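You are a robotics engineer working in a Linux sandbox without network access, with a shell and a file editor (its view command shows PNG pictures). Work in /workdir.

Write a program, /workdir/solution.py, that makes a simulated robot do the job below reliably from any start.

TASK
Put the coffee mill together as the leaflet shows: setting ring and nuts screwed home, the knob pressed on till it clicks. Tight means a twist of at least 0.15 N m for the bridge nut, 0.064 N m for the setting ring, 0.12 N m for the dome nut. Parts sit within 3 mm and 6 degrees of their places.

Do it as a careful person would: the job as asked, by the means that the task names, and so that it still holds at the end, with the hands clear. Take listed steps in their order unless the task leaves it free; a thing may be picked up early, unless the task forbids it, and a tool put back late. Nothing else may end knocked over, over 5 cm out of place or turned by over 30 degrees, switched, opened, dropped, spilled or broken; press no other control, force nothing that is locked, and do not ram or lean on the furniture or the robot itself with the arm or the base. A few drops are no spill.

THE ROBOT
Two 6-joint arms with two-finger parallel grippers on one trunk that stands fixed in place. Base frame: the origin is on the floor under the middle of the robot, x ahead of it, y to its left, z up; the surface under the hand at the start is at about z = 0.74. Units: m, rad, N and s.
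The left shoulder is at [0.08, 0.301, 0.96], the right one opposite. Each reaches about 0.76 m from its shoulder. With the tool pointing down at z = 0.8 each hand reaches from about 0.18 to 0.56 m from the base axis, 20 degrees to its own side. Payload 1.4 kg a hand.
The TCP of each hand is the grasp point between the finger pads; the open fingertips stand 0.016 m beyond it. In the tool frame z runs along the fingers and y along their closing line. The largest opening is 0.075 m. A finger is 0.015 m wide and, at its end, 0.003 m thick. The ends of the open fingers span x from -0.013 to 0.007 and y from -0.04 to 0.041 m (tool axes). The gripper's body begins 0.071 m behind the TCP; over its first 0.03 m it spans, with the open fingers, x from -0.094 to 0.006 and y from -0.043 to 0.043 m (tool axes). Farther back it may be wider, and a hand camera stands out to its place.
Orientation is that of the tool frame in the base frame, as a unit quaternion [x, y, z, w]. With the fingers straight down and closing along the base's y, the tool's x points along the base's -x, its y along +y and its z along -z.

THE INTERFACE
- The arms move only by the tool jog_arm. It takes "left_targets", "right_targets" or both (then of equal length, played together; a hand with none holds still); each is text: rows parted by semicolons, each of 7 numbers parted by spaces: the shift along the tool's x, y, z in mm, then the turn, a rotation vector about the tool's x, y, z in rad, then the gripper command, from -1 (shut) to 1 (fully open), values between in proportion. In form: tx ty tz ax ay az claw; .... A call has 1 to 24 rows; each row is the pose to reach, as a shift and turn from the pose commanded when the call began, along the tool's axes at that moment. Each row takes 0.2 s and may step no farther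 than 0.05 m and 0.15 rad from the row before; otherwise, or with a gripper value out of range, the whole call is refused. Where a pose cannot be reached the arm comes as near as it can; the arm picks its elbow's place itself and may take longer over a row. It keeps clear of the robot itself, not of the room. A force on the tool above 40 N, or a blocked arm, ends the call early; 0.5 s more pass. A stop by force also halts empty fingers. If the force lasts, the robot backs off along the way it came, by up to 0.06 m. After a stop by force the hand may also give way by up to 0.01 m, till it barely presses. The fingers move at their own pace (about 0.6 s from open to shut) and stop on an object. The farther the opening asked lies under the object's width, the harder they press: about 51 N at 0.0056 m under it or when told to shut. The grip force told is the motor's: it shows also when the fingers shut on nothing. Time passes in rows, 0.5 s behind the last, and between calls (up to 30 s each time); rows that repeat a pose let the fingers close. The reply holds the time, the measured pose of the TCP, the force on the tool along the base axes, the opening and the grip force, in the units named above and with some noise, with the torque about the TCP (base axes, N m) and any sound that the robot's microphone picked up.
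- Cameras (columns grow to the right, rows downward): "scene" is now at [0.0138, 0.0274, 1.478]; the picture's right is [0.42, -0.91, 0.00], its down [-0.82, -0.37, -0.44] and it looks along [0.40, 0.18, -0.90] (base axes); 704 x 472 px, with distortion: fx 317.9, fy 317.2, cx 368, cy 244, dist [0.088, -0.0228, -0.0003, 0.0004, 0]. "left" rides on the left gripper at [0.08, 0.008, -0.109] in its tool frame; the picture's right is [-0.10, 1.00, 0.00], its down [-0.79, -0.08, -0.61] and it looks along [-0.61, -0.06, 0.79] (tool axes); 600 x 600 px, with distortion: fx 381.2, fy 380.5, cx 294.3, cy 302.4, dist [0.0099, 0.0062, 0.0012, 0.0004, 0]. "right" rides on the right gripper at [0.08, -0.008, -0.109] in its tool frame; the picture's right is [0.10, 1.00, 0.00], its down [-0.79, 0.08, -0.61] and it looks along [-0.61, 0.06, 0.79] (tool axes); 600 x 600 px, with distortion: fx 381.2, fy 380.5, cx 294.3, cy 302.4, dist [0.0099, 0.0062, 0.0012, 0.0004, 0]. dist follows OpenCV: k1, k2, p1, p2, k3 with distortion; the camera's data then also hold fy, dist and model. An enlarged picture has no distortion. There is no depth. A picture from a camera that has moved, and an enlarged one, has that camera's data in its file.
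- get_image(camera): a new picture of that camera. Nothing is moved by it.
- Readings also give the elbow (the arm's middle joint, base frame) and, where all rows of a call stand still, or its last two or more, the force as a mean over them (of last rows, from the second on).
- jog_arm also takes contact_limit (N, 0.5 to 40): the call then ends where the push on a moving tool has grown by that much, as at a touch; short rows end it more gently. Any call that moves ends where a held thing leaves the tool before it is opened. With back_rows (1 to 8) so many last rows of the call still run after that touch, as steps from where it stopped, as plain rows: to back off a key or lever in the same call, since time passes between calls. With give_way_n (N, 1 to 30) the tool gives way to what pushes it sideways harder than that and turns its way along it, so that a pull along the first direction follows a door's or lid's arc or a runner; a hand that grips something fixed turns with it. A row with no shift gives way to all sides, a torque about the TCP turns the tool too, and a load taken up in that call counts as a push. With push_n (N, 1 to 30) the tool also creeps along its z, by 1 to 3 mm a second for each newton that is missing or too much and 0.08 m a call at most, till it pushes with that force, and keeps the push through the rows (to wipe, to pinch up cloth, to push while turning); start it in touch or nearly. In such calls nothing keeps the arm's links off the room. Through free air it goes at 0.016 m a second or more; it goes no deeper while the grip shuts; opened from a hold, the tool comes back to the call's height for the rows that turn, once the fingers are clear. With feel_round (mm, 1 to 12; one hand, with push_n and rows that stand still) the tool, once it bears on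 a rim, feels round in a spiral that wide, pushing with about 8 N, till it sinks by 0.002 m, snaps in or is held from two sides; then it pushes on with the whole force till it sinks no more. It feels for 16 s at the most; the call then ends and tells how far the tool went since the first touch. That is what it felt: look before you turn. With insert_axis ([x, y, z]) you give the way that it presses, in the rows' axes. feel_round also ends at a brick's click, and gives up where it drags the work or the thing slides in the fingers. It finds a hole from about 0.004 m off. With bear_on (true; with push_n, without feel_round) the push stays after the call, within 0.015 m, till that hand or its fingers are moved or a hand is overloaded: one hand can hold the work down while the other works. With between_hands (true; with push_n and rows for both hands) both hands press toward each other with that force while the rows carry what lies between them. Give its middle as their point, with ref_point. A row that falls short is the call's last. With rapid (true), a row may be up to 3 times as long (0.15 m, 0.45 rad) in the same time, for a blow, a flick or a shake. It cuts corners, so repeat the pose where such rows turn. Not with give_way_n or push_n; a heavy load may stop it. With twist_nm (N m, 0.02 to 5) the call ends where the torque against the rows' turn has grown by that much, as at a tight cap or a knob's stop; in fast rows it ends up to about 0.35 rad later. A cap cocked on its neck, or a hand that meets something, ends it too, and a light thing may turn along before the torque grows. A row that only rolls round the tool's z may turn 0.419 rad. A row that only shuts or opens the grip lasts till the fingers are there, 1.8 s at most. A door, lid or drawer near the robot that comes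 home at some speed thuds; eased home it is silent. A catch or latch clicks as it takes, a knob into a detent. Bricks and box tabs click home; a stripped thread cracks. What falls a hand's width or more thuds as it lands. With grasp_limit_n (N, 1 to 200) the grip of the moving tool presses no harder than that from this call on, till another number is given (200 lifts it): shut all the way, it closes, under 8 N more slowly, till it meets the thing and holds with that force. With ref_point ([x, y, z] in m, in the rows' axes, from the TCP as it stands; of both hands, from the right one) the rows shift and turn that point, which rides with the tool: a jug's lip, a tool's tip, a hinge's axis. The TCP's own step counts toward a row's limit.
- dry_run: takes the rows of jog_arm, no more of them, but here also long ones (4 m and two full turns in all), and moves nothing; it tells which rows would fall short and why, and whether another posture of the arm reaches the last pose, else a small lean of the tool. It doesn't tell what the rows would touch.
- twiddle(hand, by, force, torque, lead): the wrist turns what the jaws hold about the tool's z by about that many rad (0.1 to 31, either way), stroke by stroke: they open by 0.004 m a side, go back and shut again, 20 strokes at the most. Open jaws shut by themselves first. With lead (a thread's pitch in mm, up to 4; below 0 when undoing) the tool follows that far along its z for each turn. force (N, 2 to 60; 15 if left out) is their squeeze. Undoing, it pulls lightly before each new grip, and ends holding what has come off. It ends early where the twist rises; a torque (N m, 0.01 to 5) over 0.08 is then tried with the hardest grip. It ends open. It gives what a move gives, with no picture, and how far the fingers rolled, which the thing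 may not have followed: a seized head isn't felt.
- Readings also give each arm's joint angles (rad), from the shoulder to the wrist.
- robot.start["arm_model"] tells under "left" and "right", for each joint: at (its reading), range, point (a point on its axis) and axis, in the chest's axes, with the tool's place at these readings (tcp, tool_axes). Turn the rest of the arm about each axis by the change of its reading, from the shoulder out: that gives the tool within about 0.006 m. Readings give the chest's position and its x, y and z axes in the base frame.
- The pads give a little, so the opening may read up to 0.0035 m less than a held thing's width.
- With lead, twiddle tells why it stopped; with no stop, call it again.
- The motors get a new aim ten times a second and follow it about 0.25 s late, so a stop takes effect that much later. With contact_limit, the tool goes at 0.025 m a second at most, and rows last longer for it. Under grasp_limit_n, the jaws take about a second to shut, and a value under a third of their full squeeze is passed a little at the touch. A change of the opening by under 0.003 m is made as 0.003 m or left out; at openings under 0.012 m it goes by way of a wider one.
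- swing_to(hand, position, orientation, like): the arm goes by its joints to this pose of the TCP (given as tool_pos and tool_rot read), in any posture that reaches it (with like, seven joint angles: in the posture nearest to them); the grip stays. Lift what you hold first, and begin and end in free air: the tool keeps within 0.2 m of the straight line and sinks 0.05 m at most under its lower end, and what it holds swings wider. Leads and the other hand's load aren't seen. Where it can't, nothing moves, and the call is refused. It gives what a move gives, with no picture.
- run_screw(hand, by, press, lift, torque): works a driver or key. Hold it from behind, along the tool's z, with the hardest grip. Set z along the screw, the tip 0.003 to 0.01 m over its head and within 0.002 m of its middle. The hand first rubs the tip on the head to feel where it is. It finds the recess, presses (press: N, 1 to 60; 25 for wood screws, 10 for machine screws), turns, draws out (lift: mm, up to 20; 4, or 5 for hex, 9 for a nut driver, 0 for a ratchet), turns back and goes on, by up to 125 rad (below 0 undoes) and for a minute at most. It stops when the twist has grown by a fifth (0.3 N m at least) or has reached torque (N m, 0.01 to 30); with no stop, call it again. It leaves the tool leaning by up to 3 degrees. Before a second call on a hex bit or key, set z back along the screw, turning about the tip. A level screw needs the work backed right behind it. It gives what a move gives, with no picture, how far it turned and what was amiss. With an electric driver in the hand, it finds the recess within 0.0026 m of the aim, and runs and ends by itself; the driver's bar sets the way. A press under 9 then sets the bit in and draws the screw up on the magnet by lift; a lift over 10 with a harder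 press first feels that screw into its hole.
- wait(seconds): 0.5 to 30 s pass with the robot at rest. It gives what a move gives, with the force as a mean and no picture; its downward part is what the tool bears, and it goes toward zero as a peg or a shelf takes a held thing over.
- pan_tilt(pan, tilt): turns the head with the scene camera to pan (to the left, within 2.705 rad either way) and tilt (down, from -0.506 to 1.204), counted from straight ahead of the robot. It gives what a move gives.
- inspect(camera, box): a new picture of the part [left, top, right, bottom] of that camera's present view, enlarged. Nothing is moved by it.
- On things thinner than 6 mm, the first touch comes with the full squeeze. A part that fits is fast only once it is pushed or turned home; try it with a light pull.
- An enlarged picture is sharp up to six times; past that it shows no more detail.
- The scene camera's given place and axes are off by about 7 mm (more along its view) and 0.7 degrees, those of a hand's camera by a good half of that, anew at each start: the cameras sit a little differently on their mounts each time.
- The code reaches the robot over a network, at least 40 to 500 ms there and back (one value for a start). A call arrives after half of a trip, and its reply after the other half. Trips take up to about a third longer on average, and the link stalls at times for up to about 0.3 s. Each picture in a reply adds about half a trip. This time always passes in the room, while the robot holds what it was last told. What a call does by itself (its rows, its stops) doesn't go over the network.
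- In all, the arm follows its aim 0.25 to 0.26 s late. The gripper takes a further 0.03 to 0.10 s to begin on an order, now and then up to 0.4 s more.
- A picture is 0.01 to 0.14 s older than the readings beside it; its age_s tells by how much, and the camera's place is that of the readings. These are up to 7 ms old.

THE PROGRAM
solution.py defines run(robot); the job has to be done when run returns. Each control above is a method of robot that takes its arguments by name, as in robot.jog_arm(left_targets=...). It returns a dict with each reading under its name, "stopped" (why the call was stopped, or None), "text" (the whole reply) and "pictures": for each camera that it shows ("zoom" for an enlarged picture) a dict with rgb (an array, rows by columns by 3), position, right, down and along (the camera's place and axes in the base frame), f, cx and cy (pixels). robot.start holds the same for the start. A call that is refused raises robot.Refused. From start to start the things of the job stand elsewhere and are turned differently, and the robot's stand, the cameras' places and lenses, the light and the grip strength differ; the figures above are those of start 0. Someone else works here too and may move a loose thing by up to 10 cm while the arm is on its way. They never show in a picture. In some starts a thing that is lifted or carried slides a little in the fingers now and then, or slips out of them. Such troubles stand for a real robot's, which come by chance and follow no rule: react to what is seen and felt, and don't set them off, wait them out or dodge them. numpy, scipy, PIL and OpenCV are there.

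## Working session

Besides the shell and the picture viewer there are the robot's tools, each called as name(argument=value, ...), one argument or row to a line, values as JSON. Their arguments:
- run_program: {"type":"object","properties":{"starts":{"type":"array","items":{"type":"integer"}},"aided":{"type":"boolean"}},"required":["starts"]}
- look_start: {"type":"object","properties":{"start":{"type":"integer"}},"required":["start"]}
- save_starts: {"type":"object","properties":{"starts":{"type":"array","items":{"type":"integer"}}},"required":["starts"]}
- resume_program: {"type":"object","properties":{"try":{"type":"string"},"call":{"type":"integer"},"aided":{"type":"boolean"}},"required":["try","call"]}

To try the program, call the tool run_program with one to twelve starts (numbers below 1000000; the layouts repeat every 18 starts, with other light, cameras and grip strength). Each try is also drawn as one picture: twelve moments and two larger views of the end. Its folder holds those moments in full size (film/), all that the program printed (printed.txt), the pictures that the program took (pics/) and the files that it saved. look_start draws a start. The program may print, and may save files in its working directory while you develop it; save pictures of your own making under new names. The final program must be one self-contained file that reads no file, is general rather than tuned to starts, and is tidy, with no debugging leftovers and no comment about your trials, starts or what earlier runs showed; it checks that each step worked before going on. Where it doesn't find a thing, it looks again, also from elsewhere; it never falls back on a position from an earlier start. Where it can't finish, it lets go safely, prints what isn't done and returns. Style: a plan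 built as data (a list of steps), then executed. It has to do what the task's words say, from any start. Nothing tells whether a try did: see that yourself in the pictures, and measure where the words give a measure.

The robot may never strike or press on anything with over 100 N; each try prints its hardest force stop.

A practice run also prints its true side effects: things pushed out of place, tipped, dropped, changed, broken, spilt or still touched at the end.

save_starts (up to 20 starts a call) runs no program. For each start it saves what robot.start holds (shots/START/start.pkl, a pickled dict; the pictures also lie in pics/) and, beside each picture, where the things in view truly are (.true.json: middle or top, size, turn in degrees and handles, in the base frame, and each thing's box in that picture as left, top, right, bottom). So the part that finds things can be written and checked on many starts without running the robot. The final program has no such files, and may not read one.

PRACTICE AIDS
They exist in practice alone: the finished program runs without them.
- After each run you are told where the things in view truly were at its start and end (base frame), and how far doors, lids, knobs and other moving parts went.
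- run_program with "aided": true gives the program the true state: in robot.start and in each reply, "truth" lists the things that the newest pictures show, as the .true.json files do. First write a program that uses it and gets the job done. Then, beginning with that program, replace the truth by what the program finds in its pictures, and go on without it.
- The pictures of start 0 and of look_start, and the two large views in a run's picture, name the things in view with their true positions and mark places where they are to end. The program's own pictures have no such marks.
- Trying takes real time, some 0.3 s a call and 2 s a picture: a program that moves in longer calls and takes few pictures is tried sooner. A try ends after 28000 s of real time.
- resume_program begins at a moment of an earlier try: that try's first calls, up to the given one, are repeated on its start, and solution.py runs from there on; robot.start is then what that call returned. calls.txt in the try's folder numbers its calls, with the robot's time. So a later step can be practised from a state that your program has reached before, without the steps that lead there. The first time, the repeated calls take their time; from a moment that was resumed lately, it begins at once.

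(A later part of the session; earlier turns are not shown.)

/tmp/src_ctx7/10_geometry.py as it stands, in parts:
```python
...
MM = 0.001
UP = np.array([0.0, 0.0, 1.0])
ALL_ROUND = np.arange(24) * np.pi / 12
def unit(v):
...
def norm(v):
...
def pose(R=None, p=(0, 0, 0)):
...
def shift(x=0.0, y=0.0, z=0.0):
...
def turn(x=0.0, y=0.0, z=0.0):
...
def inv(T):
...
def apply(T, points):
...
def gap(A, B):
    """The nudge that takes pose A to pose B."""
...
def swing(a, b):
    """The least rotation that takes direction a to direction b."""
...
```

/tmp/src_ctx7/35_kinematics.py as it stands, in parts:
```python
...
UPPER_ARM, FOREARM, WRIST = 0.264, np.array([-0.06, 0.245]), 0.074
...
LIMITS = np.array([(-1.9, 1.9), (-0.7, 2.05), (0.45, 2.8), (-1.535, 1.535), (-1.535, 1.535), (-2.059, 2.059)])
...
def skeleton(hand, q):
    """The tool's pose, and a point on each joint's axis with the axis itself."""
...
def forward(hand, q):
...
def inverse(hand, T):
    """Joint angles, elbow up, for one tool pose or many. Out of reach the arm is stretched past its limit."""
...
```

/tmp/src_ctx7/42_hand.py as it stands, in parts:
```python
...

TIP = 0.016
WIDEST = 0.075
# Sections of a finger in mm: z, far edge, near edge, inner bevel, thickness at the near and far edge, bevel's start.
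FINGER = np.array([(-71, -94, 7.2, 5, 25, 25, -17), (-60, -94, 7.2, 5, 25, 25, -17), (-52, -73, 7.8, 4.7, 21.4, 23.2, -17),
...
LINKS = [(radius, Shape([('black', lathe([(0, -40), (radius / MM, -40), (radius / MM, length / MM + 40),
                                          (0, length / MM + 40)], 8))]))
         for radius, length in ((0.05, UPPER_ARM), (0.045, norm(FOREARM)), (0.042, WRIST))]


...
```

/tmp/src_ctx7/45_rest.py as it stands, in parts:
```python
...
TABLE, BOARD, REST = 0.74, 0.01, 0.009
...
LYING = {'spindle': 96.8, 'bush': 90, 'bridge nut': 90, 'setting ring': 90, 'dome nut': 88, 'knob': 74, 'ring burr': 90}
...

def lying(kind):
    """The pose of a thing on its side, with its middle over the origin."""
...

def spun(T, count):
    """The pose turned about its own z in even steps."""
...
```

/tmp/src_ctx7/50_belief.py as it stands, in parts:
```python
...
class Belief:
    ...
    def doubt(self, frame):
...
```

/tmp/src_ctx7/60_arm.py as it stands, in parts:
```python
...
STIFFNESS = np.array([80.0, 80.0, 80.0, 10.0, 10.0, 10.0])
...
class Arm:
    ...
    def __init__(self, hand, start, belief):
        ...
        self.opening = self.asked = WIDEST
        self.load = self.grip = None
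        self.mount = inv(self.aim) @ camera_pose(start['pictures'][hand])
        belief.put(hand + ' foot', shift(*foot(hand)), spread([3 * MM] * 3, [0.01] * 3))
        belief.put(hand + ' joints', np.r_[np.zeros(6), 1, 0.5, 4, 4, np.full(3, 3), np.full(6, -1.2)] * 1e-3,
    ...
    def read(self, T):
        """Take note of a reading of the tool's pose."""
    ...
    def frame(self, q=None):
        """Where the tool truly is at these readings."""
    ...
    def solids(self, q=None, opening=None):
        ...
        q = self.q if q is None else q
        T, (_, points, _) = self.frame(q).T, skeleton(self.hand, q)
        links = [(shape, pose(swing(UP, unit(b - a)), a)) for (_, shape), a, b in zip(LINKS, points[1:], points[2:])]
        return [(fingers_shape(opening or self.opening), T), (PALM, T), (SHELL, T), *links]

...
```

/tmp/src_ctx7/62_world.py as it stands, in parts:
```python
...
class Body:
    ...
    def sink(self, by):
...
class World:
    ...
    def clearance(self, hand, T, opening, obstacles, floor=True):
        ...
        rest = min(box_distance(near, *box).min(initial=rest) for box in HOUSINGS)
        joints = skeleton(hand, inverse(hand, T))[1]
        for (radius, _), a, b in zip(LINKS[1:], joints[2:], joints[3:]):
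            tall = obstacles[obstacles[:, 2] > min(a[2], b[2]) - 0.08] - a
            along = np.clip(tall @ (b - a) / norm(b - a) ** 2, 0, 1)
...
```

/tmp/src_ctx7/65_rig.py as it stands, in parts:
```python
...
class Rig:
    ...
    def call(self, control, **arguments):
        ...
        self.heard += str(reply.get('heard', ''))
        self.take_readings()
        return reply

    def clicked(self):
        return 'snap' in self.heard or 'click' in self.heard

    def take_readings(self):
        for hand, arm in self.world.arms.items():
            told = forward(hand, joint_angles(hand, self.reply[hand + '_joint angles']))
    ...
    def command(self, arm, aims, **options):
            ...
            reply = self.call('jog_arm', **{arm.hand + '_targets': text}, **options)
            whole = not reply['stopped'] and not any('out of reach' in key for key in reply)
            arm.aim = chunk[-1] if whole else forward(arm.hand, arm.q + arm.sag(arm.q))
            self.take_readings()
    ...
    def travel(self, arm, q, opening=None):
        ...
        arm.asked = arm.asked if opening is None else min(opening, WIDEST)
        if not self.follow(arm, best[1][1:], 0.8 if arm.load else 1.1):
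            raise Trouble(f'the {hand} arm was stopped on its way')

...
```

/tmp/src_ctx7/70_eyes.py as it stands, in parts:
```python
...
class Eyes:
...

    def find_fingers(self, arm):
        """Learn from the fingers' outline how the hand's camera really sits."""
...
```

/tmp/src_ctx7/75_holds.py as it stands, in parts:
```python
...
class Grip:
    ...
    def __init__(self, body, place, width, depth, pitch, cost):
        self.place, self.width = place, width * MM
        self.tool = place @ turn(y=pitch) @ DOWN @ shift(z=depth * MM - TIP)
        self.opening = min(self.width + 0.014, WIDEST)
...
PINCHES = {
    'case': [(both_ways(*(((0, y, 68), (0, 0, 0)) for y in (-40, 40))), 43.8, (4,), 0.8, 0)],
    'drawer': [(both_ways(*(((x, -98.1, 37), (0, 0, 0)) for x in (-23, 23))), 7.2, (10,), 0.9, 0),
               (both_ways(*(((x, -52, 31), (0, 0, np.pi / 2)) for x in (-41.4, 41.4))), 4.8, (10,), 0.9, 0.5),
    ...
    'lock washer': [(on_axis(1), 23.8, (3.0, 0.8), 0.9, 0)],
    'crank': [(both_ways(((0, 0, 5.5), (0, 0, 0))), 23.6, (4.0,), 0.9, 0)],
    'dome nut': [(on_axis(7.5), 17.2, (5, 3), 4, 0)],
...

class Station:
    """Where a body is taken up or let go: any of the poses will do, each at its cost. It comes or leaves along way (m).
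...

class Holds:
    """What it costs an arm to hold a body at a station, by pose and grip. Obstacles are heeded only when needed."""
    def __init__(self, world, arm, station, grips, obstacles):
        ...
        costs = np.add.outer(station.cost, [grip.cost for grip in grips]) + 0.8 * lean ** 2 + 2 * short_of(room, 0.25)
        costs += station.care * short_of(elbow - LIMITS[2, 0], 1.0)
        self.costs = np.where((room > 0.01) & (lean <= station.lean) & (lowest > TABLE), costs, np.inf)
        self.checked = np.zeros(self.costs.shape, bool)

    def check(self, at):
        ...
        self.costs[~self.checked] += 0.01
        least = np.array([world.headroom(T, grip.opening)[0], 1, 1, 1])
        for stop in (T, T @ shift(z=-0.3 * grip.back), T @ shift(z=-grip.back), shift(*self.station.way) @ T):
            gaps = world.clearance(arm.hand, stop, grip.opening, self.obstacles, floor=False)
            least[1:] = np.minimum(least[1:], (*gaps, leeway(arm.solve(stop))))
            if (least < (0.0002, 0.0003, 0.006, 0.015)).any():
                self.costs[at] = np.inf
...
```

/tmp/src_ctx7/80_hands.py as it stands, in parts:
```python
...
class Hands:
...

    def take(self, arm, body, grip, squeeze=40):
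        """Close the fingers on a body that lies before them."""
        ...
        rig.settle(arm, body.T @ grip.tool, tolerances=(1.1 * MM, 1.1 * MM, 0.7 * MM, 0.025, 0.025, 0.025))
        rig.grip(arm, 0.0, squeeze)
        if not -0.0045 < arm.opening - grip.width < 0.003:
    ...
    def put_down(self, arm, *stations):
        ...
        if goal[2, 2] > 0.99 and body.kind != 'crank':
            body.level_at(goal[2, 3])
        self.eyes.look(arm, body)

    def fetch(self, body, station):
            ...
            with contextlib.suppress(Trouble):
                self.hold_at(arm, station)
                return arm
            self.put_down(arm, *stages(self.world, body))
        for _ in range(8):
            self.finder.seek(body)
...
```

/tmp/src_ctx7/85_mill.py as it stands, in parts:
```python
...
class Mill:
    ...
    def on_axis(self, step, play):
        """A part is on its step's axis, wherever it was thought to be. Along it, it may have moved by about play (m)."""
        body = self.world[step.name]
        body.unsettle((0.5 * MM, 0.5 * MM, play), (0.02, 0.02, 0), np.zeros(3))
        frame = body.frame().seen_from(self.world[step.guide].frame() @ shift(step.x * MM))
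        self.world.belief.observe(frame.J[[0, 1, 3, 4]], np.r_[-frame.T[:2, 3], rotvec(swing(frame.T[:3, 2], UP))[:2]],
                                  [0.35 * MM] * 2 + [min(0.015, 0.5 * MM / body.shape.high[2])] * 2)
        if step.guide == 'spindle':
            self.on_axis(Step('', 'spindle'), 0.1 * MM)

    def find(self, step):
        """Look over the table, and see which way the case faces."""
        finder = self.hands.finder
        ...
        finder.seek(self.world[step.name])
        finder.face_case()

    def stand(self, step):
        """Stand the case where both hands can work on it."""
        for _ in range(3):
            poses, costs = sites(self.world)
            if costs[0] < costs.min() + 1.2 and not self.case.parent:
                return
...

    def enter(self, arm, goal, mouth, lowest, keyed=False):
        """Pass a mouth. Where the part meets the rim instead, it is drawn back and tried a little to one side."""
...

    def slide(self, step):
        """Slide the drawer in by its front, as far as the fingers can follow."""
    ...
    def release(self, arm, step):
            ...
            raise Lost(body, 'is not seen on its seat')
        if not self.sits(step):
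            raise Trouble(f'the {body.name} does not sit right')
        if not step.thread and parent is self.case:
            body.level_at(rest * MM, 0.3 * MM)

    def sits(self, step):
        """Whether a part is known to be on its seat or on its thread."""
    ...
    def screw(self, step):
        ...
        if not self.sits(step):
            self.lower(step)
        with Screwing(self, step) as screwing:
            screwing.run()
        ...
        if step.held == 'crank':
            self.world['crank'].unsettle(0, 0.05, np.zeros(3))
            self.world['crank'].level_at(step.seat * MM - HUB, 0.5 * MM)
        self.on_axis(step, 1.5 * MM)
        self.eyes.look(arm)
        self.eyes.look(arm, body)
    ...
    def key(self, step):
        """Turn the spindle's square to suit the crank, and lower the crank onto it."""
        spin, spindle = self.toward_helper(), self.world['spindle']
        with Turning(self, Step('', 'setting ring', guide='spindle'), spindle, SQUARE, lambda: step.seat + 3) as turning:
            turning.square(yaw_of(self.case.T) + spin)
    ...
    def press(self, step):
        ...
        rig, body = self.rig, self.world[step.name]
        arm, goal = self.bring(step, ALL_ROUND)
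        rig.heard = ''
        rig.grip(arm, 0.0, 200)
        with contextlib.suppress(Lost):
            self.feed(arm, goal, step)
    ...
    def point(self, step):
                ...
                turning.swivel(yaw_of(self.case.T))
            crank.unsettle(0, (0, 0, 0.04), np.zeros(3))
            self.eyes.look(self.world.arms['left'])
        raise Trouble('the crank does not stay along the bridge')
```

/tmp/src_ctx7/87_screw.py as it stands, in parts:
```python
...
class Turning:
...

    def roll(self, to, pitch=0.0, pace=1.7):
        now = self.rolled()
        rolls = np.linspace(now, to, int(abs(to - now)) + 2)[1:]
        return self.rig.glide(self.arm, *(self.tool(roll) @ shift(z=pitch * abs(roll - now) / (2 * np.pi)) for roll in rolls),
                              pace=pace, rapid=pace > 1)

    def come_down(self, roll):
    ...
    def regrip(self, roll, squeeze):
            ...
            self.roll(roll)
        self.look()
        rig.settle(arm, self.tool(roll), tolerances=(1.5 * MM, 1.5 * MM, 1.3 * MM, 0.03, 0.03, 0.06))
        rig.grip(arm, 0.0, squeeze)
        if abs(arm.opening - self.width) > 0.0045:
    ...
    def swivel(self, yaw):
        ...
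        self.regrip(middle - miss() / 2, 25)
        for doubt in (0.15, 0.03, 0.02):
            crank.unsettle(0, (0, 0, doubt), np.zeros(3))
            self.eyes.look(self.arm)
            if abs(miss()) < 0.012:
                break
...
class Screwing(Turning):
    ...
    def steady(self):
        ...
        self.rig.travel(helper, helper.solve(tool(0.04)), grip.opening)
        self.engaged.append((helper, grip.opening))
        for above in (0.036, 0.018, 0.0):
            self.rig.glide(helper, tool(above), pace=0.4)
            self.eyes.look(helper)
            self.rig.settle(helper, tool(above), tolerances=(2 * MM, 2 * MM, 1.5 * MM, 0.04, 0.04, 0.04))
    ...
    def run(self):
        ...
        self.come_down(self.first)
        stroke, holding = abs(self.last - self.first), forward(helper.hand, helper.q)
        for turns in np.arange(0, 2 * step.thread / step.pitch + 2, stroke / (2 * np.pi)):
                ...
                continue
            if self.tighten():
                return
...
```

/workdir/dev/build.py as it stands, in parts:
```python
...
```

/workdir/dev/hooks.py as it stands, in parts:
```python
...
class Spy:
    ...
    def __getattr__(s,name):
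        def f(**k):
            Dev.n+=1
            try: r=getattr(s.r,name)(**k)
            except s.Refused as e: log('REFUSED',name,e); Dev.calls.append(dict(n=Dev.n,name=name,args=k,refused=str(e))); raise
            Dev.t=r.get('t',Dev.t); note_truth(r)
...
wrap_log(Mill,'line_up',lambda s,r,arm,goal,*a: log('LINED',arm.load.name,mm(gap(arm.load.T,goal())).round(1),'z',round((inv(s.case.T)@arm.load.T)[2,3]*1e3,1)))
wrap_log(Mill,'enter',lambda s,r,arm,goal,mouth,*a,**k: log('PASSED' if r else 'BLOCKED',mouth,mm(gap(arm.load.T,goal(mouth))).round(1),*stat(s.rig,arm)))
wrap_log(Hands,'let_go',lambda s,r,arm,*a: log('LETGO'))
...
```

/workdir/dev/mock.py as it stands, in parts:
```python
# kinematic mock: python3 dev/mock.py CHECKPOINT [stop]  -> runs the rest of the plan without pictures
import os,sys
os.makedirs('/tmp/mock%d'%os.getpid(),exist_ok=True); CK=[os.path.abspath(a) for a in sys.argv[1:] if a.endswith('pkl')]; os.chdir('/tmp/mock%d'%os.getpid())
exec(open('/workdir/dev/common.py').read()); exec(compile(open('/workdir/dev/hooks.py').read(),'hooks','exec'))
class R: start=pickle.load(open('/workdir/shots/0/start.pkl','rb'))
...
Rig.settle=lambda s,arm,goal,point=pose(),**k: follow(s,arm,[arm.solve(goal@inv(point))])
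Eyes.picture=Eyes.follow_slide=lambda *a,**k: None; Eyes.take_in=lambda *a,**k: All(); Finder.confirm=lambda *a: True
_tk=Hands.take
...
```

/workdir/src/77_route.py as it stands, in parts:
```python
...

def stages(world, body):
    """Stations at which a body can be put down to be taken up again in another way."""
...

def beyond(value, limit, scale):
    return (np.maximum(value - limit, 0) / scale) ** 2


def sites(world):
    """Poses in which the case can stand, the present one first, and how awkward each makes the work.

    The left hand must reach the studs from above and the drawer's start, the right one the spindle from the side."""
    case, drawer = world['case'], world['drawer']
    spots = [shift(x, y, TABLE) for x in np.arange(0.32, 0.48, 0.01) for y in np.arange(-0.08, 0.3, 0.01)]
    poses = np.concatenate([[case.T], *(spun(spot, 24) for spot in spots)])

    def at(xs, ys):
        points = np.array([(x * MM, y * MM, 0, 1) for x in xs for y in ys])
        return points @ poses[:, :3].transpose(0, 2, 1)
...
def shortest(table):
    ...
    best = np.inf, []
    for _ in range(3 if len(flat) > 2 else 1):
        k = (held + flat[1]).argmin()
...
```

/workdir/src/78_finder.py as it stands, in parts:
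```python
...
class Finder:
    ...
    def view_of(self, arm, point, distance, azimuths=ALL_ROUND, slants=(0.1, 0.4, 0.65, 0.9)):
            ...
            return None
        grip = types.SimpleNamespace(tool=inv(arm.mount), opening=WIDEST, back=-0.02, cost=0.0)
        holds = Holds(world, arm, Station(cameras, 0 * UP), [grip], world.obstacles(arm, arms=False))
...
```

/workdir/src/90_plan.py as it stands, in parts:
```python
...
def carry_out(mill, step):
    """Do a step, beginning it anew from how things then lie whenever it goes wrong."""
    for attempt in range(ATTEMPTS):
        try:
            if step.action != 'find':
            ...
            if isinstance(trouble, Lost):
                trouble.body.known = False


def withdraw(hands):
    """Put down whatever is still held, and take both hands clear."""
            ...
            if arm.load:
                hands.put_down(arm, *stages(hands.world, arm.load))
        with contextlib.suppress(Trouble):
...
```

```bash
cd /workdir && cat > /tmp/e.py <<'E'
exec(open('/workdir/dev/ed.py').read())
# A: the wrist's motor
sub('42_hand.py','''(0.042, WRIST))]
''','''(0.042, WRIST), (0.04, MOTOR))]


def link_ends(hand, q):
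    """The ends of the upper arm, the forearm, the wrist and the motor that stands out from it."""
    _, points, axes = skeleton(hand, q)
    return zip(points[1:5], [*points[2:5], points[4] - MOTOR * axes[4]])
''','''TIP = 0.016
WIDEST = 0.075
''','''TIP, WIDEST, MOTOR = 0.016, 0.075, 0.062
''')
sub('60_arm.py','''        T, (_, points, _) = self.frame(q).T, skeleton(self.hand, q)
        links = [(shape, pose(swing(UP, unit(b - a)), a)) for (_, shape), a, b in zip(LINKS, points[1:], points[2:])]
''','''        T = self.frame(q).T
        links = [(shape, pose(swing(UP, unit(b - a)), a)) for (_, shape), (a, b) in zip(LINKS, link_ends(self.hand, q))]
''','''        self.load = self.grip = None
''','''        self.load = self.grip = None
        self.shunned = []
''')
sub('62_world.py','''        joints = skeleton(hand, inverse(hand, T))[1]
        for (radius, _), a, b in zip(LINKS[1:], joints[2:], joints[3:]):
''','''        for (radius, _), (a, b) in list(zip(LINKS, link_ends(hand, inverse(hand, T))))[1:]:
''')
# B: blocked arm
sub('65_rig.py','''            whole = not reply['stopped'] and not any('out of reach' in key for key in reply)
''','''            whole = not reply['stopped'] and not self.fell_short()
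''','''            self.take_readings()
            if not whole:
''','''            self.take_readings()
            if 'blocked' in (reply['stopped'] or ''):
                raise Trouble(f'the {arm.hand} arm is blocked')
            if not whole:
''','''    def take_readings(self):
''','''    def fell_short(self):
        return any('out of reach' in key for key in self.reply)

    def take_readings(self):
''','''        if not self.follow(arm, best[1][1:], 0.8 if arm.load else 1.1):
            raise''','''        if not self.follow(arm, best[1][1:], 0.8 if arm.load else 1.1) or np.abs(arm.lead).max() > 0.07:
            self.relax(arm)
            raise''')
# holds
sub('75_holds.py','''    'case': [(both_ways(*(((0, y, 68), (0, 0, 0)) for y in (-40, 40))), 43.8, (4,), 0.8, 0)],
''','''    'case': [(both_ways(*(((x, 0, 96), (0, 0, askew)) for x in (-51, 51))), 11.6, (14,), 0.55, askew ** 2)
             for askew in (-0.6, 0, 0.6)],
''','''(both_ways(((0, 0, 5.5), (0, 0, 0))), 23.6, (4.0,), 0.9, 0)''','''(both_ways(((0, 0, 6.5), (0, 0, 0))), 23.6, (3, 1), 0.9, 0)''')
cut('75_holds.py','class Station:','class Holds:','''def beyond(value, limit, scale):
    return (np.maximum(value - limit, 0) / scale) ** 2


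class Station:
    """Where a body is taken up or let go: any of the poses will do, each at its cost. It comes or leaves along way (m).

    Fine work wants an upright tool, a view from above, and a bent elbow, since a stretched arm moves jerkily."""

    def __init__(self, poses, way=UP * 0.03, cost=0.0, fine=False):
        self.poses, self.way, self.cost, self.fine = np.array(poses), way, cost, fine


''')
cut('75_holds.py','        costs += station.care','        self.checked =','''        costs += (8 if station.fine else 2) * short_of(elbow - LIMITS[2, 0], 1.0)
        if station.fine:
            sight = np.arccos(np.clip(self.tools[..., 2, :3] @ (0.555, 0, -0.832), -1, 1))
            costs += np.where(lean < 1, beyond(lean, 0.45, 0.1) + beyond(sight, 0.85, 0.1), np.inf)
        for T in arm.shunned:
            apart = inv(T) @ self.tools - pose()
            costs += 4 * short_of(np.linalg.norm(apart * (1, 1, 1, 4), axis=(-2, -1)), 1.5)
        self.costs = np.where((room > 0.01) & (lowest > TABLE), costs, np.inf)
''')
sub('75_holds.py','''        least = np.array([world.headroom(T, grip.opening)[0], 1, 1, 1])
        for stop in (T, T @ shift(z=-0.3 * grip.back), T @ shift(z=-grip.back), shift(*self.station.way) @ T):
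            gaps = world.clearance(arm.hand, stop, grip.opening, self.obstacles, floor=False)
''','''        least = np.array([world.headroom(T, grip.opening)[0], 1, 1, 1])
        stops = T, T @ shift(z=-0.3 * grip.back), T @ shift(z=-grip.back), shift(*self.station.way) @ T
        for stop, opening in [(stop, grip.opening) for stop in stops] + [(T, grip.width)]:
            gaps = world.clearance(arm.hand, stop, opening, self.obstacles, floor=False)
''')
sub('78_finder.py','opening=WIDEST, back','opening=WIDEST, width=WIDEST, back')
cut('77_route.py','def stages(','def sites(','''def rested(shape, T):
    """A shape that is turned as at T, with its middle over the origin and its lowest point level with it."""
    R = T[:3, :3]
    return pose(R, -np.r_[R[:2] @ shape.centre, (shape.corners @ R[2]).min()])


def stages(world, body):
    """Stations at which a body can be put down to be taken up again in another way.

    One that is being turned over may be let go a little short of that, to drop the rest of the way."""
    shape, upright = body.shape, body.T[2, 2] > 0.9 and not body.parent
    tilts = np.array([0, -1, 1, -2, 2][:1 if upright else 5 if shape.high[2] < 0.02 else 3]) * 0.17
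    ways = [([rested(shape, T)], 0) for T in spun(pose(), 8) if not shape.turned]
    if shape.turned and body.kind != 'spindle':
        ways.append(([rested(shape, T @ turn(y=tilt)) for tilt in tilts for T in spun(pose(), 24)],
                     np.repeat(12 * tilts ** 2, 24) + 3 * ('washer' in body.kind)))
    if body.kind in LYING and (body.kind == 'spindle' or body.T[2, 2] < 0.5):
        slopes = np.radians(LYING[body.kind]) + tilts[:3]
        ways += [([rested(shape, half) for slope in slopes for half in spun(T @ turn(y=slope), 2)],
                  np.repeat(30 * tilts[:3] ** 2, 2) + 0.5) for T in spun(pose(), 8)]
    return [Station(shift(*spot) @ poses, cost=cost + 2 * short_of(room, 0.05))
            for spot, room in zip(*free_spots(world, body)) for poses, cost in ways]


''')
cut('45_rest.py','def lying(','def spun(')
sub('77_route.py','range(3 if len(flat)','range(4 if len(flat)')
sub('90_plan.py','''    for attempt in range(ATTEMPTS):
''','''    arms = mill.world.arms.values()
    for arm in arms:
        arm.shunned.clear()
    for attempt in range(ATTEMPTS):
''','''                trouble.body.known = False
''','''                trouble.body.known = False
            for arm in arms:
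                arm.shunned.append(arm.T)
''','''beginning it anew from how things then lie whenever it goes wrong."""''','''and whenever it goes wrong begin it anew from how things then lie, in another posture."""''')
E
python3 /tmp/e.py; grep -n 'lying(' src/*.py dev/*.py | head; grep -n 'Station(' src/*.py | cut -c1-170
```

```text
dev/exp11.py:16:    find_near(rig,eyes,w,'knob',(.318,-.106,.762),[T@lying('knob') for T in spun(shift(.318,-.106,.75),12)]); checkpoint(w,eyes,'found')
src/77_route.py:42:    return [Station(shift(*spot) @ poses, cost=cost + 2 * short_of(room, 0.05))
src/77_route.py:98:    stops = [holds(Station(spun(levelled(body.T), 24) if body.shape.turned else [body.T])), holds(goal)]
src/78_finder.py:59:        holds = Holds(world, arm, Station(cameras, 0 * UP), [grip], world.obstacles(arm, arms=False))
src/85_mill.py:77:            station = Station(poses[1:], cost=3 * costs[1:])
src/85_mill.py:87:        station = Station([place @ turn(z=spin) for spin in spins], way, 1.0, care=8)
src/85_mill.py:145:        station = Station([self.place(step, step.seat - 10)], -0.045 * self.case.T[:3, 1])
src/87_screw.py:151:        holds = Holds(self.world, helper, Station(spun(place, 36), UP * 0.04), grips, self.world.obstacles(helper, arms=False))
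```

```bash
cd /workdir && cat > /tmp/e.py <<'E'
exec(open('/workdir/dev/ed.py').read())
sub('75_holds.py','''        self.place, self.width = place, width * MM
''','''        self.place, self.width, self.misses = place, width * MM, 0
''')
sub('70_eyes.py','''    def find_fingers(self, arm):''','''    def glance(self, body):
        """Look at a body from the head, which sees across the hands' line of sight."""
        return self.take_in(self.picture('scene', apply(body.T, body.shape.corners), 118))

    def find_fingers(self, arm):''')
sub('80_hands.py','def take(self, arm, body, grip, squeeze=40):','def take(self, arm, body, grip):',
'rig.grip(arm, 0.0, squeeze)',"rig.grip(arm, 0.0, 200 if body.kind == 'case' else 40)",
'''            body.level_at(goal[2, 3])
        self.eyes.look(arm, body)
''','''            body.level_at(goal[2, 3], 0.3 * MM)
        self.finder.confirm(arm, body)

    def set_aside(self, body):
        """Put a body on a free spot, if need be just as it is held."""
        stations = stages(self.world, body)
        arm = body.parent if isinstance(body.parent, Arm) else self.fetch(body, stations[0])
        as_held = [shift(z=0.004) @ rested(body.shape, T @ body.T) for T in spun(pose(), 12)]
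        self.put_down(arm, *stations, *(Station(shift(*spot) @ as_held, cost=20) for spot in free_spots(self.world, body)[0]))
''','''                self.hold_at(arm, station)
                return arm
            self.put_down(arm, *stages(self.world, body))
''','''                if arm.grip.misses < 2 and self.hold_at(arm, station):
                    return arm
            self.set_aside(body)
''','for _ in range(8):','for _ in range(12):')
sub('85_mill.py','''        """Look over the table, and see which way the case faces."""''','''        """Look over the table."""''',
'''        finder.face_case()

''','''
''','''        """Stand the case where both hands can work on it."""
''','''        """See which way the case faces, and stand it where both hands can work on it."""
        if self.case.parent:
            self.hands.set_aside(self.case)
        self.hands.finder.face_case()
''',' + 1.2 and not self.case.parent:',' + 1.2:','way, 1.0, care=8)','way, fine=True)')
cut('85_mill.py','    def enter(self','    def slide(self','''    def jostle(self, step):
        """What guides a part may have given way to it."""
        if step.guide == 'spindle':
            self.world['spindle'].unsettle((0.3 * MM, 0.3 * MM, 0.1 * MM), 0.005)
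        if step.guide == 'crank':
            self.world['crank'].unsettle(0, (0, 0, 0.04), np.zeros(3))

    def enter(self, arm, goal, step, mouth, depth):
        """Pass a mouth. Where the part meets the rim instead, it is drawn back and tried a little to one side,
        mostly along the camera's line of sight."""
        body, out = arm.load, unit(gap(goal(0), goal(1))[:3])
        beside = unit(np.cross(out, arm.T[:3, :3] @ SIGHT))
        across = np.array([np.cross(beside, out), beside])
        for sideways in ((0, 0), (0, 0), (1, 0), (-1, 0), (0, 0.9), (0, -0.9), (2, 0), (-2, 0)):
            aside = shift(*sideways @ across * MM)
            self.line_up(arm, lambda: aside @ goal(mouth + 2.5), across)
            for twist in (0.0, 0.2, -0.2) if step.action == 'key' and mouth == step.mouths[-1] else (0.0,):
                self.rig.glide(arm, aside @ goal(mouth - depth) @ turn(z=twist) @ inv(body.local), pace=0.1)
                if out @ gap(body.T, goal(mouth))[:3] > 0.35 * depth * MM:
                    return True
            body.unsettle(0.4 * MM, 0.03, arm.grip.place[:3, 3])
            self.jostle(step)
            self.eyes.glance(body)
        return False

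    def feed(self, arm, goal, step):
        """Take a part past its mouths and a little beyond where it is let go.

        A round one that sticks after the first of them is left to find its seat by itself."""
        body, lowest = arm.load, step.seat + step.thread + step.drop - 2
        for mouth in step.mouths:
            if self.enter(arm, goal, step, mouth, min(6, mouth - lowest + 1)):
                continue
            if body.shape.turned and mouth != step.mouths[0]:
                return self.rig.relax(arm)
            self.rig.glide(arm, goal(step.mouths[0] + 14) @ inv(body.local), pace=0.2)
            arm.grip.misses += 1
            raise Trouble(f'the {body.name} does not go on')
        self.rig.glide(arm, goal(lowest) @ inv(body.local), pace=0.15)

''')
sub('85_mill.py','''        body = self.world[step.name]
        arm, goal = self.bring(step, spins or''','''        body = self.world[step.name]
        if self.sits(step):
            return
        arm, goal = self.bring(step, spins or''','''        if not self.sits(step):
            self.lower(step)
        with Screwing''','''        self.lower(step)
        with Screwing''')
cut('85_mill.py',"        if step.guide == 'spindle':\n            self.world['spindle'].unsettle((0.3 * MM, 0.3 * MM, 0.1 * MM), 0.005)\n        if step.guide == 'crank':\n            parent",'    def sits(','''        self.jostle(step)
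        arm.load = body
        self.hands.let_go(arm, parent, fall)
        self.examine(arm, step)
        if not step.thread and parent is self.case:
            body.level_at(rest * MM, 0.3 * MM)

    def examine(self, arm, step):
        """Make sure that a part sits where it should, looking from other sides while that is in doubt."""
        body = self.world[step.name]
        self.on_axis(step, 1.5 * MM)
        seen = body in self.eyes.look(arm, body)
        for play in (1, 3, 6):
            if seen and self.sits(step):
                break
            arm.shunned.append(arm.T)
            if view := self.hands.finder.view_of(arm, apply(body.T, body.shape.centre), 0.19):
                self.eyes.take_in(view, [body])
                self.on_axis(step, play * MM)
                body.unsettle(0.3 * play * MM, 0.015 * play)
                seen |= body in self.eyes.look(arm, body)
        if not seen:
            raise Lost(body, 'is not seen on its seat')
        if not self.sits(step):
            raise Trouble(f'the {body.name} does not sit right')

    def sight_crank(self, arm):
        """See where the crank points, as it turns at the lightest touch. Tells whether that could be seen."""
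        crank, eyes = self.world['crank'], self.eyes
        view = eyes.picture(arm.hand)
        eyes.take_in(view, [crank, self.world['knob']])
        crank.unsettle(0, (0, 0, 0.08), np.zeros(3))
        for askew in 0.25 * np.array(sorted(range(-5, 6), key=abs)):
            crank.respin(askew)
            if eyes.measure(view, crank, eyes.blinds(view), 0.5) and self.world.belief.doubt(crank.frame())[5, 5] < 0.03 ** 2:
                return True
            crank.respin(-askew)
        return False

''')
sub('85_mill.py','''            self.world['crank'].unsettle(0, 0.05, np.zeros(3))
            self.world['crank'].level_at(step.seat * MM - HUB, 0.5 * MM)
''','''            self.world['crank'].unsettle(0, 0.05, np.zeros(3))
            self.world['crank'].level_at(step.seat * MM - HUB, 0.5 * MM)
            self.sight_crank(arm)
''','''        spin, spindle = self.toward_helper(), self.world['spindle']
''','''        spin, spindle, crank = self.toward_helper(), self.world['spindle'], self.world[step.name]
        if self.sits(step):
            return
        if crank.known and crank.parent:
            self.hands.set_aside(crank)
''','''        arm, goal = self.bring(step, ALL_ROUND)
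''','''        arm, goal = self.bring(step, ALL_ROUND)
        if not self.sight_crank(arm):
            raise Trouble('the pin of the crank is not seen')
''','''            crank.unsettle(0, (0, 0, 0.04), np.zeros(3))
            self.eyes.look(self.world.arms['left'])
''','''            self.sight_crank(turning.arm)
''')
sub('42_hand.py','''# Sections of a finger''','''# The way from the hand's camera to the fingertips.
SIGHT = np.array([-0.555, 0.0, 0.832])
# Sections of a finger''')
sub('75_holds.py','self.tools[..., 2, :3] @ (0.555, 0, -0.832)','-self.tools[..., 2, :3] @ SIGHT')
sub('87_screw.py','''        return self.rig.glide(self.arm, *(self.tool(roll) @ shift(z=pitch * abs(roll - now) / (2 * np.pi)) for roll in rolls),
                              pace=pace, rapid=pace > 1)
''','''        whole = self.rig.glide(self.arm, *(self.tool(roll) @ shift(z=pitch * abs(roll - now) / (2 * np.pi)) for roll in rolls),
                               pace=pace, rapid=pace > 1)
        if self.rig.fell_short():
            within = min if to > now else max
            self.first, self.last = [within(end, self.rolled() - 0.15 * np.sign(to - now)) for end in (self.first, self.last)]
        return whole
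''','''    def roll(self, to, pitch=0.0, pace=1.7):
''','''    def roll(self, to, pitch=0.0, pace=1.7):
        """Turn about the axis. Where the robot will not go, the strokes are cut short from then on."""
''','''        self.look()
        rig.settle(arm, self.tool(roll), tol''','''        self.look()
        roll = np.clip(roll, *sorted((self.first, self.last)))
        rig.settle(arm, self.tool(roll), tol''','''        for doubt in (0.15, 0.03, 0.02):
            crank.unsettle(0, (0, 0, doubt), np.zeros(3))
            self.eyes.look(self.arm)
''','''        for _ in range(3):
            self.mill.sight_crank(self.arm)
''','''        self.engaged.append((helper, grip.opening))
''','''        self.engaged.append((helper, grip.opening))
        if body.kind == 'crank':
            self.mill.sight_crank(helper)
''')
cut('87_screw.py','        stroke, holding = abs','            if self.tighten():','''        holding, turns, needed = forward(helper.hand, helper.q), 0.0, step.thread / step.pitch
        while turns < 2 * needed + 2 and (stroke := abs(self.last - self.first) / (2 * np.pi)) > 0.07:
            if self.backward:
                sunk = shift(z=-min(turns * step.pitch, step.thread - 1) * MM) @ holding
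                rig.press(helper, -1.5 * UP, inverse(helper.hand, sunk), rows=1)
            self.regrip(self.first, self.squeeze)
            whole = self.roll(self.last, 0.0 if self.backward else step.pitch * MM) or rig.fell_short()
            turns, above = turns + stroke, self.mill.offset(step)[1]
            if whole and self.twist() + self.sense * arm.lead[5] * STIFFNESS[5] < 0.21:
                self.body.sink(np.clip(above, 0, step.pitch * stroke) * MM)
                if above > 0.6 and turns < needed + 1:
                    continue
''')
sub('90_plan.py','hands.put_down(arm, *stages(hands.world, arm.load))','hands.set_aside(arm.load)')
sub('dev/hooks.py',"lambda s,r,arm,goal,mouth,*a,**k: log('PASSED'","lambda s,r,arm,goal,step,mouth,*a,**k: log('PASSED'")
sub('dev/mock.py',"Finder.confirm=lambda *a: True","Finder.confirm=Finder.face_case=Mill.sight_crank=lambda *a: True")
open('/workdir/dev/hooks.py','a').write('''def rel_err(w,body):
    tb,tc=Dev.truth.get(body.kind),Dev.truth.get('case')
    if not tb or tb[0]['n']!=Dev.n: return np.full(3,np.nan)
    c=apply(body.T,body.shape.centre); t=min(tb,key=lambda t:norm(t['centre']-c)); k=w['case']
    return (c-t['centre']-(apply(k.T,(0,0,.064))-tc[0]['centre']))*1e3
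_glance=Eyes.glance
def glance(self,body,dry=False):
    b=self.belief; keep=dict(b.values),b.P.copy(); rel=lambda: apply(inv(self.world['case'].T)@body.T,body.shape.centre)*1e3
    r0=rel(); r=_glance(self,body); d=self.world['case'].T[:3,:3]@(rel()-r0); e=rel_err(self.world,body)
    log('GLANCE',dry,body.name,round(r[body].quality,2) if body in r else None,'before',(e-d).round(1),'after',e.round(1),'sight',body.parent.T[:3,:3]@SIGHT)
    if dry: b.values.update(keep[0]); b.P=keep[1]
    return r
Eyes.glance=glance
def _dry(s,r,arm,goal,*a):
    if getattr(Dev,'lastgrip',None) is not arm.grip: Dev.lastgrip=arm.grip; s.eyes.glance(arm.load,True)
if os.path.exists('/workdir/dev/DRY'): wrap_log(Mill,'line_up',_dry)
wrap_log(Mill,'sight_crank',lambda s,r,arm: log('CRANK',r,last_gap(s.world['crank'])))
''')
sub('dev/hooks.py',"            Dev.n+=1\n","            Dev.n+=1\n            if Dev.t>CFG.get('tmax',2400): raise RuntimeError('time cap')\n")
E
python3 /tmp/e.py && touch dev/DRY && echo "stop=2" > dev/cfg.py && python3 dev/build.py dev/hooks.py dev/main.py && dev/mk.sh 0 5
```

```text
  File "hooks", line 189, in _dry
  File "hooks", line 184, in glance
KeyError: <__main__.Body object at 0x7f19f054e990>
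  File "hooks", line 189, in _dry
  File "hooks", line 184, in glance
KeyError: <__main__.Body object at 0x7f4ea7f96990>
```

```bash
cd /workdir && sed -i "s/^Eyes.picture=Eyes.follow_slide=/Eyes.glance=Eyes.picture=Eyes.follow_slide=/" dev/mock.py && (nohup dev/mk.sh 0 5 4 7 > /tmp/mk1.txt 2>&1 &)
```

```text
(no output)
```

run_program(
  starts=[129,122,125,134],
  aided=true,
)

```text
start 129: the program ran to its end; ended at 91 s after 66 calls; force stops 0; side effects: none; picture: runs/032_start129/film.png
truly, at the start (base frame, m): mill case middle [0.362, 0.096, 0.804], turned -84.0 degrees; grounds drawer middle [0.43, 0.395, 0.772], turned -94.0 degrees; ring burr middle [0.446, 0.297, 0.759], turned -78.0 degrees; burr spindle middle [0.377, 0.269, 0.802], turned -108.0 degrees; mill funnel middle [0.278, 0.413, 0.768], turned -94.0 degrees; bearing bridge middle [0.286, 0.274, 0.763], turned -94.0 degrees; spindle bush middle [0.494, -0.133, 0.757], turned 25.0 degrees; thrust washer middle [0.447, -0.186, 0.76], turned -90.0 degrees; lock washer middle [0.359, -0.108, 0.76], turned -90.0 degrees; mill crank middle [0.359, -0.226, 0.772], turned -90.0 degrees; bridge nut middle [0.207, 0.473, 0.749], turned 85.0 degrees; bridge nut middle [0.212, 0.175, 0.745], turned -21.0 degrees; setting ring middle [0.553, -0.252, 0.744], turned 69.0 degrees; dome nut middle [0.222, -0.197, 0.758], turned 149.0 degrees; crank knob middle [0.267, -0.24, 0.767], turned -90.0 degrees; crank parts board middle [0.355, -0.2, 0.752], turned -90.0 degrees
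truly, at the end (base frame, m): mill case middle [0.343, 0.085, 0.804], turned 120.0 degrees; grounds drawer middle [0.43, 0.395, 0.772], turned -94.0 degrees; ring burr middle [0.446, 0.297, 0.759], turned -78.0 degrees; burr spindle middle [0.377, 0.269, 0.802], turned -108.0 degrees; mill funnel middle [0.278, 0.413, 0.768], turned -94.0 degrees; bearing bridge middle [0.286, 0.274, 0.763], turned -94.0 degrees; spindle bush middle [0.494, -0.133, 0.757], turned 25.0 degrees; thrust washer middle [0.447, -0.186, 0.76], turned -90.0 degrees; lock washer middle [0.359, -0.108, 0.76], turned -90.0 degrees; mill crank middle [0.359, -0.226, 0.772], turned -90.0 degrees; bridge nut middle [0.207, 0.473, 0.749], turned 85.0 degrees; bridge nut middle [0.212, 0.175, 0.745], turned -21.0 degrees; setting ring middle [0.553, -0.252, 0.744], turned 69.0 degrees; dome nut middle [0.222, -0.197, 0.758], turned 149.0 degrees; crank knob middle [0.267, -0.24, 0.767], turned -90.0 degrees; burr parts board middle [0.357, 0.332, 0.749], turned -94.0 degrees
66 ALL DONE; troubles 0
66 cpu 19 t 90.1

start 122: the program ran to its end; ended at 163 s after 115 calls; force stops 0; side effects: none; picture: runs/032_start122/film.png
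truly, at the start (base frame, m): mill case middle [0.307, 0.142, 0.804], turned -108.0 degrees; grounds drawer middle [0.404, 0.56, 0.77], turned 150.0 degrees; ring burr middle [0.45, 0.431, 0.759], turned -123.0 degrees; burr spindle middle [0.344, 0.369, 0.802], turned -119.0 degrees; mill funnel middle [0.271, 0.476, 0.768], turned -90.0 degrees; bearing bridge middle [0.289, 0.338, 0.763], turned -90.0 degrees; spindle bush middle [0.475, -0.077, 0.757], turned -106.0 degrees; thrust washer middle [0.454, -0.152, 0.76], turned -106.0 degrees; lock washer middle [0.39, -0.054, 0.76], turned -106.0 degrees; mill crank middle [0.359, -0.167, 0.772], turned -106.0 degrees; bridge nut middle [0.228, 0.398, 0.755], turned -27.0 degrees; setting ring middle [0.413, -0.2, 0.754], turned 130.0 degrees; dome nut middle [0.263, -0.094, 0.758], turned 11.0 degrees; crank knob middle [0.318, -0.106, 0.762], turned 146.0 degrees; crank parts board middle [0.361, -0.141, 0.752], turned -106.0 degrees; burr parts board middle [0.355, 0.4, 0.749], turned -90.0 degrees
truly, at the end (base frame, m): mill case middle [0.334, 0.146, 0.804], turned 115.0 degrees; grounds drawer middle [0.404, 0.56, 0.77], turned 150.0 degrees; ring burr middle [0.45, 0.431, 0.759], turned -123.0 degrees; burr spindle middle [0.344, 0.369, 0.802], turned -119.0 degrees; mill funnel middle [0.271, 0.476, 0.768], turned -90.0 degrees; bearing bridge middle [0.289, 0.338, 0.763], turned -90.0 degrees; spindle bush middle [0.475, -0.077, 0.757], turned -106.0 degrees; thrust washer middle [0.454, -0.152, 0.76], turned -106.0 degrees; lock washer middle [0.39, -0.054, 0.76], turned -106.0 degrees; mill crank middle [0.359, -0.167, 0.772], turned -106.0 degrees; bridge nut middle [0.228, 0.398, 0.755],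 turned -27.0 degrees; setting ring middle [0.413, -0.2, 0.754], turned 130.0 degrees; dome nut middle [0.263, -0.094, 0.758], turned 11.0 degrees; crank knob middle [0.318, -0.106, 0.762], turned 146.0 degrees; burr parts board middle [0.355, 0.4, 0.749], turned -90.0 degrees; crank parts board middle [0.361, -0.141, 0.752], turned -106.0 degrees
115 ALL DONE; troubles 0
115 cpu 25 t 162.0

start 125: the program ran to its end; ended at 111 s after 63 calls; force stops 0; side effects: none; picture: runs/032_start125/film.png
truly, at the start (base frame, m): mill case middle [0.348, 0.205, 0.804], turned -102.0 degrees; grounds drawer middle [0.431, 0.599, 0.771], turned 10.0 degrees; ring burr middle [0.445, 0.402, 0.759], turned 31.0 degrees; burr spindle middle [0.232, 0.316, 0.802], turned 146.0 degrees; mill funnel middle [0.276, 0.605, 0.764], turned 150.0 degrees; bearing bridge middle [0.289, 0.388, 0.763], turned -90.0 degrees; spindle bush middle [0.439, -0.045, 0.757], turned 85.0 degrees; thrust washer middle [0.447, -0.086, 0.76], turned -90.0 degrees; lock washer middle [0.359, -0.008, 0.76], turned -90.0 degrees; mill crank middle [0.359, -0.126, 0.772], turned -90.0 degrees; bridge nut middle [0.23, 0.461, 0.755], turned -15.0 degrees; bridge nut middle [0.333, 0.499, 0.755], turned -64.0 degrees; setting ring middle [0.555, -0.156, 0.744], turned 67.0 degrees; dome nut middle [0.238, 0.056, 0.748], turned 156.0 degrees; crank knob middle [0.479, -0.169, 0.763], turned 66.0 degrees; burr parts board middle [0.355, 0.45, 0.749], turned -90.0 degrees
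truly, at the end (base frame, m): mill case middle [0.348, 0.139, 0.804], turned 126.0 degrees; grounds drawer middle [0.431, 0.599, 0.771], turned 10.0 degrees; burr spindle middle [0.232, 0.316, 0.802], turned 146.0 degrees; mill funnel middle [0.276, 0.605, 0.764], turned 150.0 degrees; spindle bush middle [0.439, -0.045, 0.757], turned 85.0 degrees; thrust washer middle [0.447, -0.086, 0.76], turned -90.0 degrees; lock washer middle [0.359, -0.008, 0.76], turned -90.0 degrees; mill crank middle [0.359, -0.126, 0.772], turned -90.0 degrees; bridge nut middle [0.23, 0.461, 0.755], turned -15.0 degrees; bridge nut middle [0.333, 0.499, 0.755], turned -64.0 degrees; setting ring middle [0.555, -0.156, 0.744], turned 67.0 degrees; dome nut middle [0.238, 0.056, 0.748], turned 156.0 degrees; crank knob middle [0.479, -0.169, 0.763], turned 66.0 degrees; crank parts board middle [0.355, -0.1, 0.752], turned -90.0 degrees; mill leaflet middle [0.703, 0.138, 0.873], turned -104.0 degrees; burr parts board middle [0.355, 0.45, 0.749], turned -90.0 degrees
63 ALL DONE; troubles 0
63 cpu 18 t 109.8

start 134: the program ran to its end; ended at 151 s after 121 calls; force stops 0; side effects: none; picture: runs/032_start134/film.png
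truly, at the start (base frame, m): mill case middle [0.344, 0.054, 0.804], turned -13.0 degrees; grounds drawer middle [0.403, 0.461, 0.769], turned 161.0 degrees; ring burr middle [0.533, 0.214, 0.749], turned 178.0 degrees; burr spindle middle [0.359, 0.292, 0.758], turned -136.0 degrees; mill funnel middle [0.245, 0.392, 0.768], turned 34.0 degrees; bearing bridge middle [0.293, 0.242, 0.763], turned -91.0 degrees; spindle bush middle [0.504, -0.169, 0.757], turned 170.0 degrees; thrust washer middle [0.447, -0.236, 0.76], turned -90.0 degrees; lock washer middle [0.359, -0.158, 0.76], turned -90.0 degrees; mill crank middle [0.359, -0.275, 0.772], turned -90.0 degrees; bridge nut middle [0.243, 0.176, 0.755], turned -36.0 degrees; bridge nut middle [0.426, 0.196, 0.755], turned 107.0 degrees; setting ring middle [0.526, -0.227, 0.744], turned -28.0 degrees; dome nut middle [0.286, -0.433, 0.749], turned 172.0 degrees; crank knob middle [0.422, -0.306, 0.763], turned 56.0 degrees; burr parts board middle [0.361, 0.303, 0.749], turned -91.0 degrees
truly, at the end (base frame, m): mill case middle [0.324, 0.087, 0.804], turned 94.0 degrees; grounds drawer middle [0.403, 0.461, 0.769], turned 161.0 degrees; burr spindle middle [0.359, 0.292, 0.758], turned -136.0 degrees; mill funnel middle [0.245, 0.392, 0.768], turned 34.0 degrees; bearing bridge middle [0.293, 0.242, 0.763], turned -91.0 degrees; spindle bush middle [0.504, -0.169, 0.757], turned 170.0 degrees; thrust washer middle [0.447, -0.236, 0.76], turned -90.0 degrees; lock washer middle [0.359, -0.158, 0.76], turned -90.0 degrees; mill crank middle [0.359, -0.275, 0.772], turned -90.0 degrees; bridge nut middle [0.243, 0.176, 0.755], turned -36.0 degrees; bridge nut middle [0.426, 0.196, 0.755], turned 107.0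 degrees; setting ring middle [0.526, -0.227, 0.744], turned -28.0 degrees; dome nut middle [0.286, -0.433, 0.749], turned 172.0 degrees; crank knob middle [0.422, -0.306, 0.763], turned 56.0 degrees; burr parts board middle [0.361, 0.303, 0.749], turned -91.0 degrees; mill leaflet middle [0.679, -0.059, 0.873], turned -91.0 degrees
121 ALL DONE; troubles 0
121 cpu 23 t 150.4
```

```bash
cd /workdir; for s in 129 122 125 134; do W=150 dev/lg.sh 032_start$s 0 200 'TROUB|took|ROUTE|SITES|stopped|LIFT|SLIDE' | head -12; echo; done; cat /tmp/mk1.txt
```

```text
 42 55.5 SITES [0.36 0.1 ] -85 13.7 best [0.34 0.08] 120 0.4 97 2.7s
 42 55.5 ROUTE case left lean 0 direct [-0.58 0.55 1.7 0.9 0.01 -1.64] 0.1s
 54 70.8 took case 0.0116 55.1 [ 1.2 -0.1 0.7 0. 0.6 0. ]
 56 72.4 SLIDE? case
 56 72.4 LIFTED case [16.4 -1. 6.1 0.5 9.2 0.7] Mz -0.01 F [ 1.8 0.2 -7.8] lead [ -0. -28. -13. 7. -2. -2.] open 0.0116 55.5
 60 81.6 SLIDE? case
 66 90.1 SITES [0.34 0.09] 119 1.1 best [0.34 0.08] 120 0.4 97 2.6s

 43 63.8 SITES [0.31 0.14] -108 20.8 best [0.35 0.14] 120 -1.0 97 2.3s
 43 63.8 ROUTE case left lean 0 direct [-0.24 0.21 2.19 0.74 0. -1.49] 0.1s
 54 79.5 took case 0.0114 58.2 [-0.4 -0.1 0. 0.1 -0. 0. ]
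 56 81.2 SLIDE? case
 56 81.2 LIFTED case [-20.1 0.5 8.3 -0.4 -11.5 -0.1] Mz -0.02 F [ 1.1 0. -7.4] lead [ 0. -17. -19. 11. -3. -4.] open 0.0114 58.4
 60 89.8 SLIDE? case
 66 97.7 SITES [0.34 0.11] 112 0.4 best [0.35 0.14] 120 -1.0 97 2.2s
 66 97.7 ROUTE case left lean 0 direct [-0.72 0.66 1.53 0.96 0. 0.46] 0.1s
 79 114.4 took case 0.0114 58.0 [-0.3 0.1 -0.2 -0. -0. 0. ]
 81 116.2 SLIDE? case
 81 116.2 LIFTED case [-15.4 1.4 6.7 -0.3 -9. 1.2] Mz 0.01 F [-0.2 -0.2 -6.9] lead [ -2. -24. -20. 21. 2. 1.] open 0.0114 58.2
 84 120.2 SLIDE? case

 40 67.9 SITES [0.35 0.21] -102 18.6 best [0.34 0.16] 120 -0.7 97 2.2s
 40 67.9 ROUTE case left lean 0 direct [-0. 0.3 2.08 0.77 0. -1.37] 0.1s
 52 90.2 took case 0.0115 59.1 [-0.6 -0. -1. 0. -0.1 0. ]
 54 92.2 SLIDE? case
 54 92.2 LIFTED case [-18.3 -2.7 8.2 0.6 -10.8 -1.9] Mz 0.0 F [-0.2 -0.1 -8. ] lead [ 1. -21. -14. 7. 1. 2.] open 0.0115 58.8
 57 100.1 SLIDE? case
 63 109.8 SITES [0.35 0.14] 126 0.1 best [0.34 0.16] 120 -0.7 97 2.1s

 41 43.9 SITES [0.34 0.06] -13 13.7 best [0.34 0.08] 105 2.1 97 2.0s
 41 43.9 ROUTE case right lean 10 direct [0.98 0.75 1.35 0.98 0.16 1.2 ] 0.1s
 58 69.6 took case 0.0114 58.4 [ 0. 0. 0.2 0. -0. -0. ]
 60 71.2 SLIDE? case
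 60 71.2 LIFTED case [16.2 -0.5 4. 0.2 9. 0.3] Mz -0.06 F [-3.5 -5.3 -7.3] lead [ -1. -27. -13. 10. -3. -4.] open 0.0116 58.3
 70 86.4 SITES [0.36 0.06] 104 5.6 best [0.34 0.08] 105 2.1 97 1.8s
 70 86.4 ROUTE case left lean 0 direct [-0.66 0.52 1.75 0.87 -0. 0.66] 0.1s
 86 111.6 took case 0.0116 57.7 [-1.1 0. 0.4 -0. -0. -0. ]
 88 113.1 SLIDE? case
 88 113.1 LIFTED case [16.7 1.9 7.9 -0.3 10.2 -1.8] Mz -0.06 F [ 0. 0.4 -9.3] lead [ 0. -26. -9. 22. -2. -3.] open 0.0116 57.8
 97 124.1 SITES [0.34 0.1 ] 110 6.8 best [0.33 0.08] 105 2.1 97 1.8s
 97 124.1 ROUTE case left lean 0 direct [-0.62 0.4 1.92 0.82 -0.01 0.59] 0.1s
```

```bash
cd /workdir && cat > /tmp/e.py <<'E'
exec(open('/workdir/dev/ed.py').read())
sub('75_holds.py','''(0, 0, askew)) for x in (-51, 51))), 11.6, (14,), 0.55, askew ** 2)
             for askew in (-0.6, 0, 0.6)],''','''(0, 0, np.pi / 2)) for x in (-51, 51))), 11.6, (14,), 0.55, 0)],''')
E
python3 /tmp/e.py; python3 dev/build.py dev/hooks.py dev/main.py
```

```text
(no output)
```

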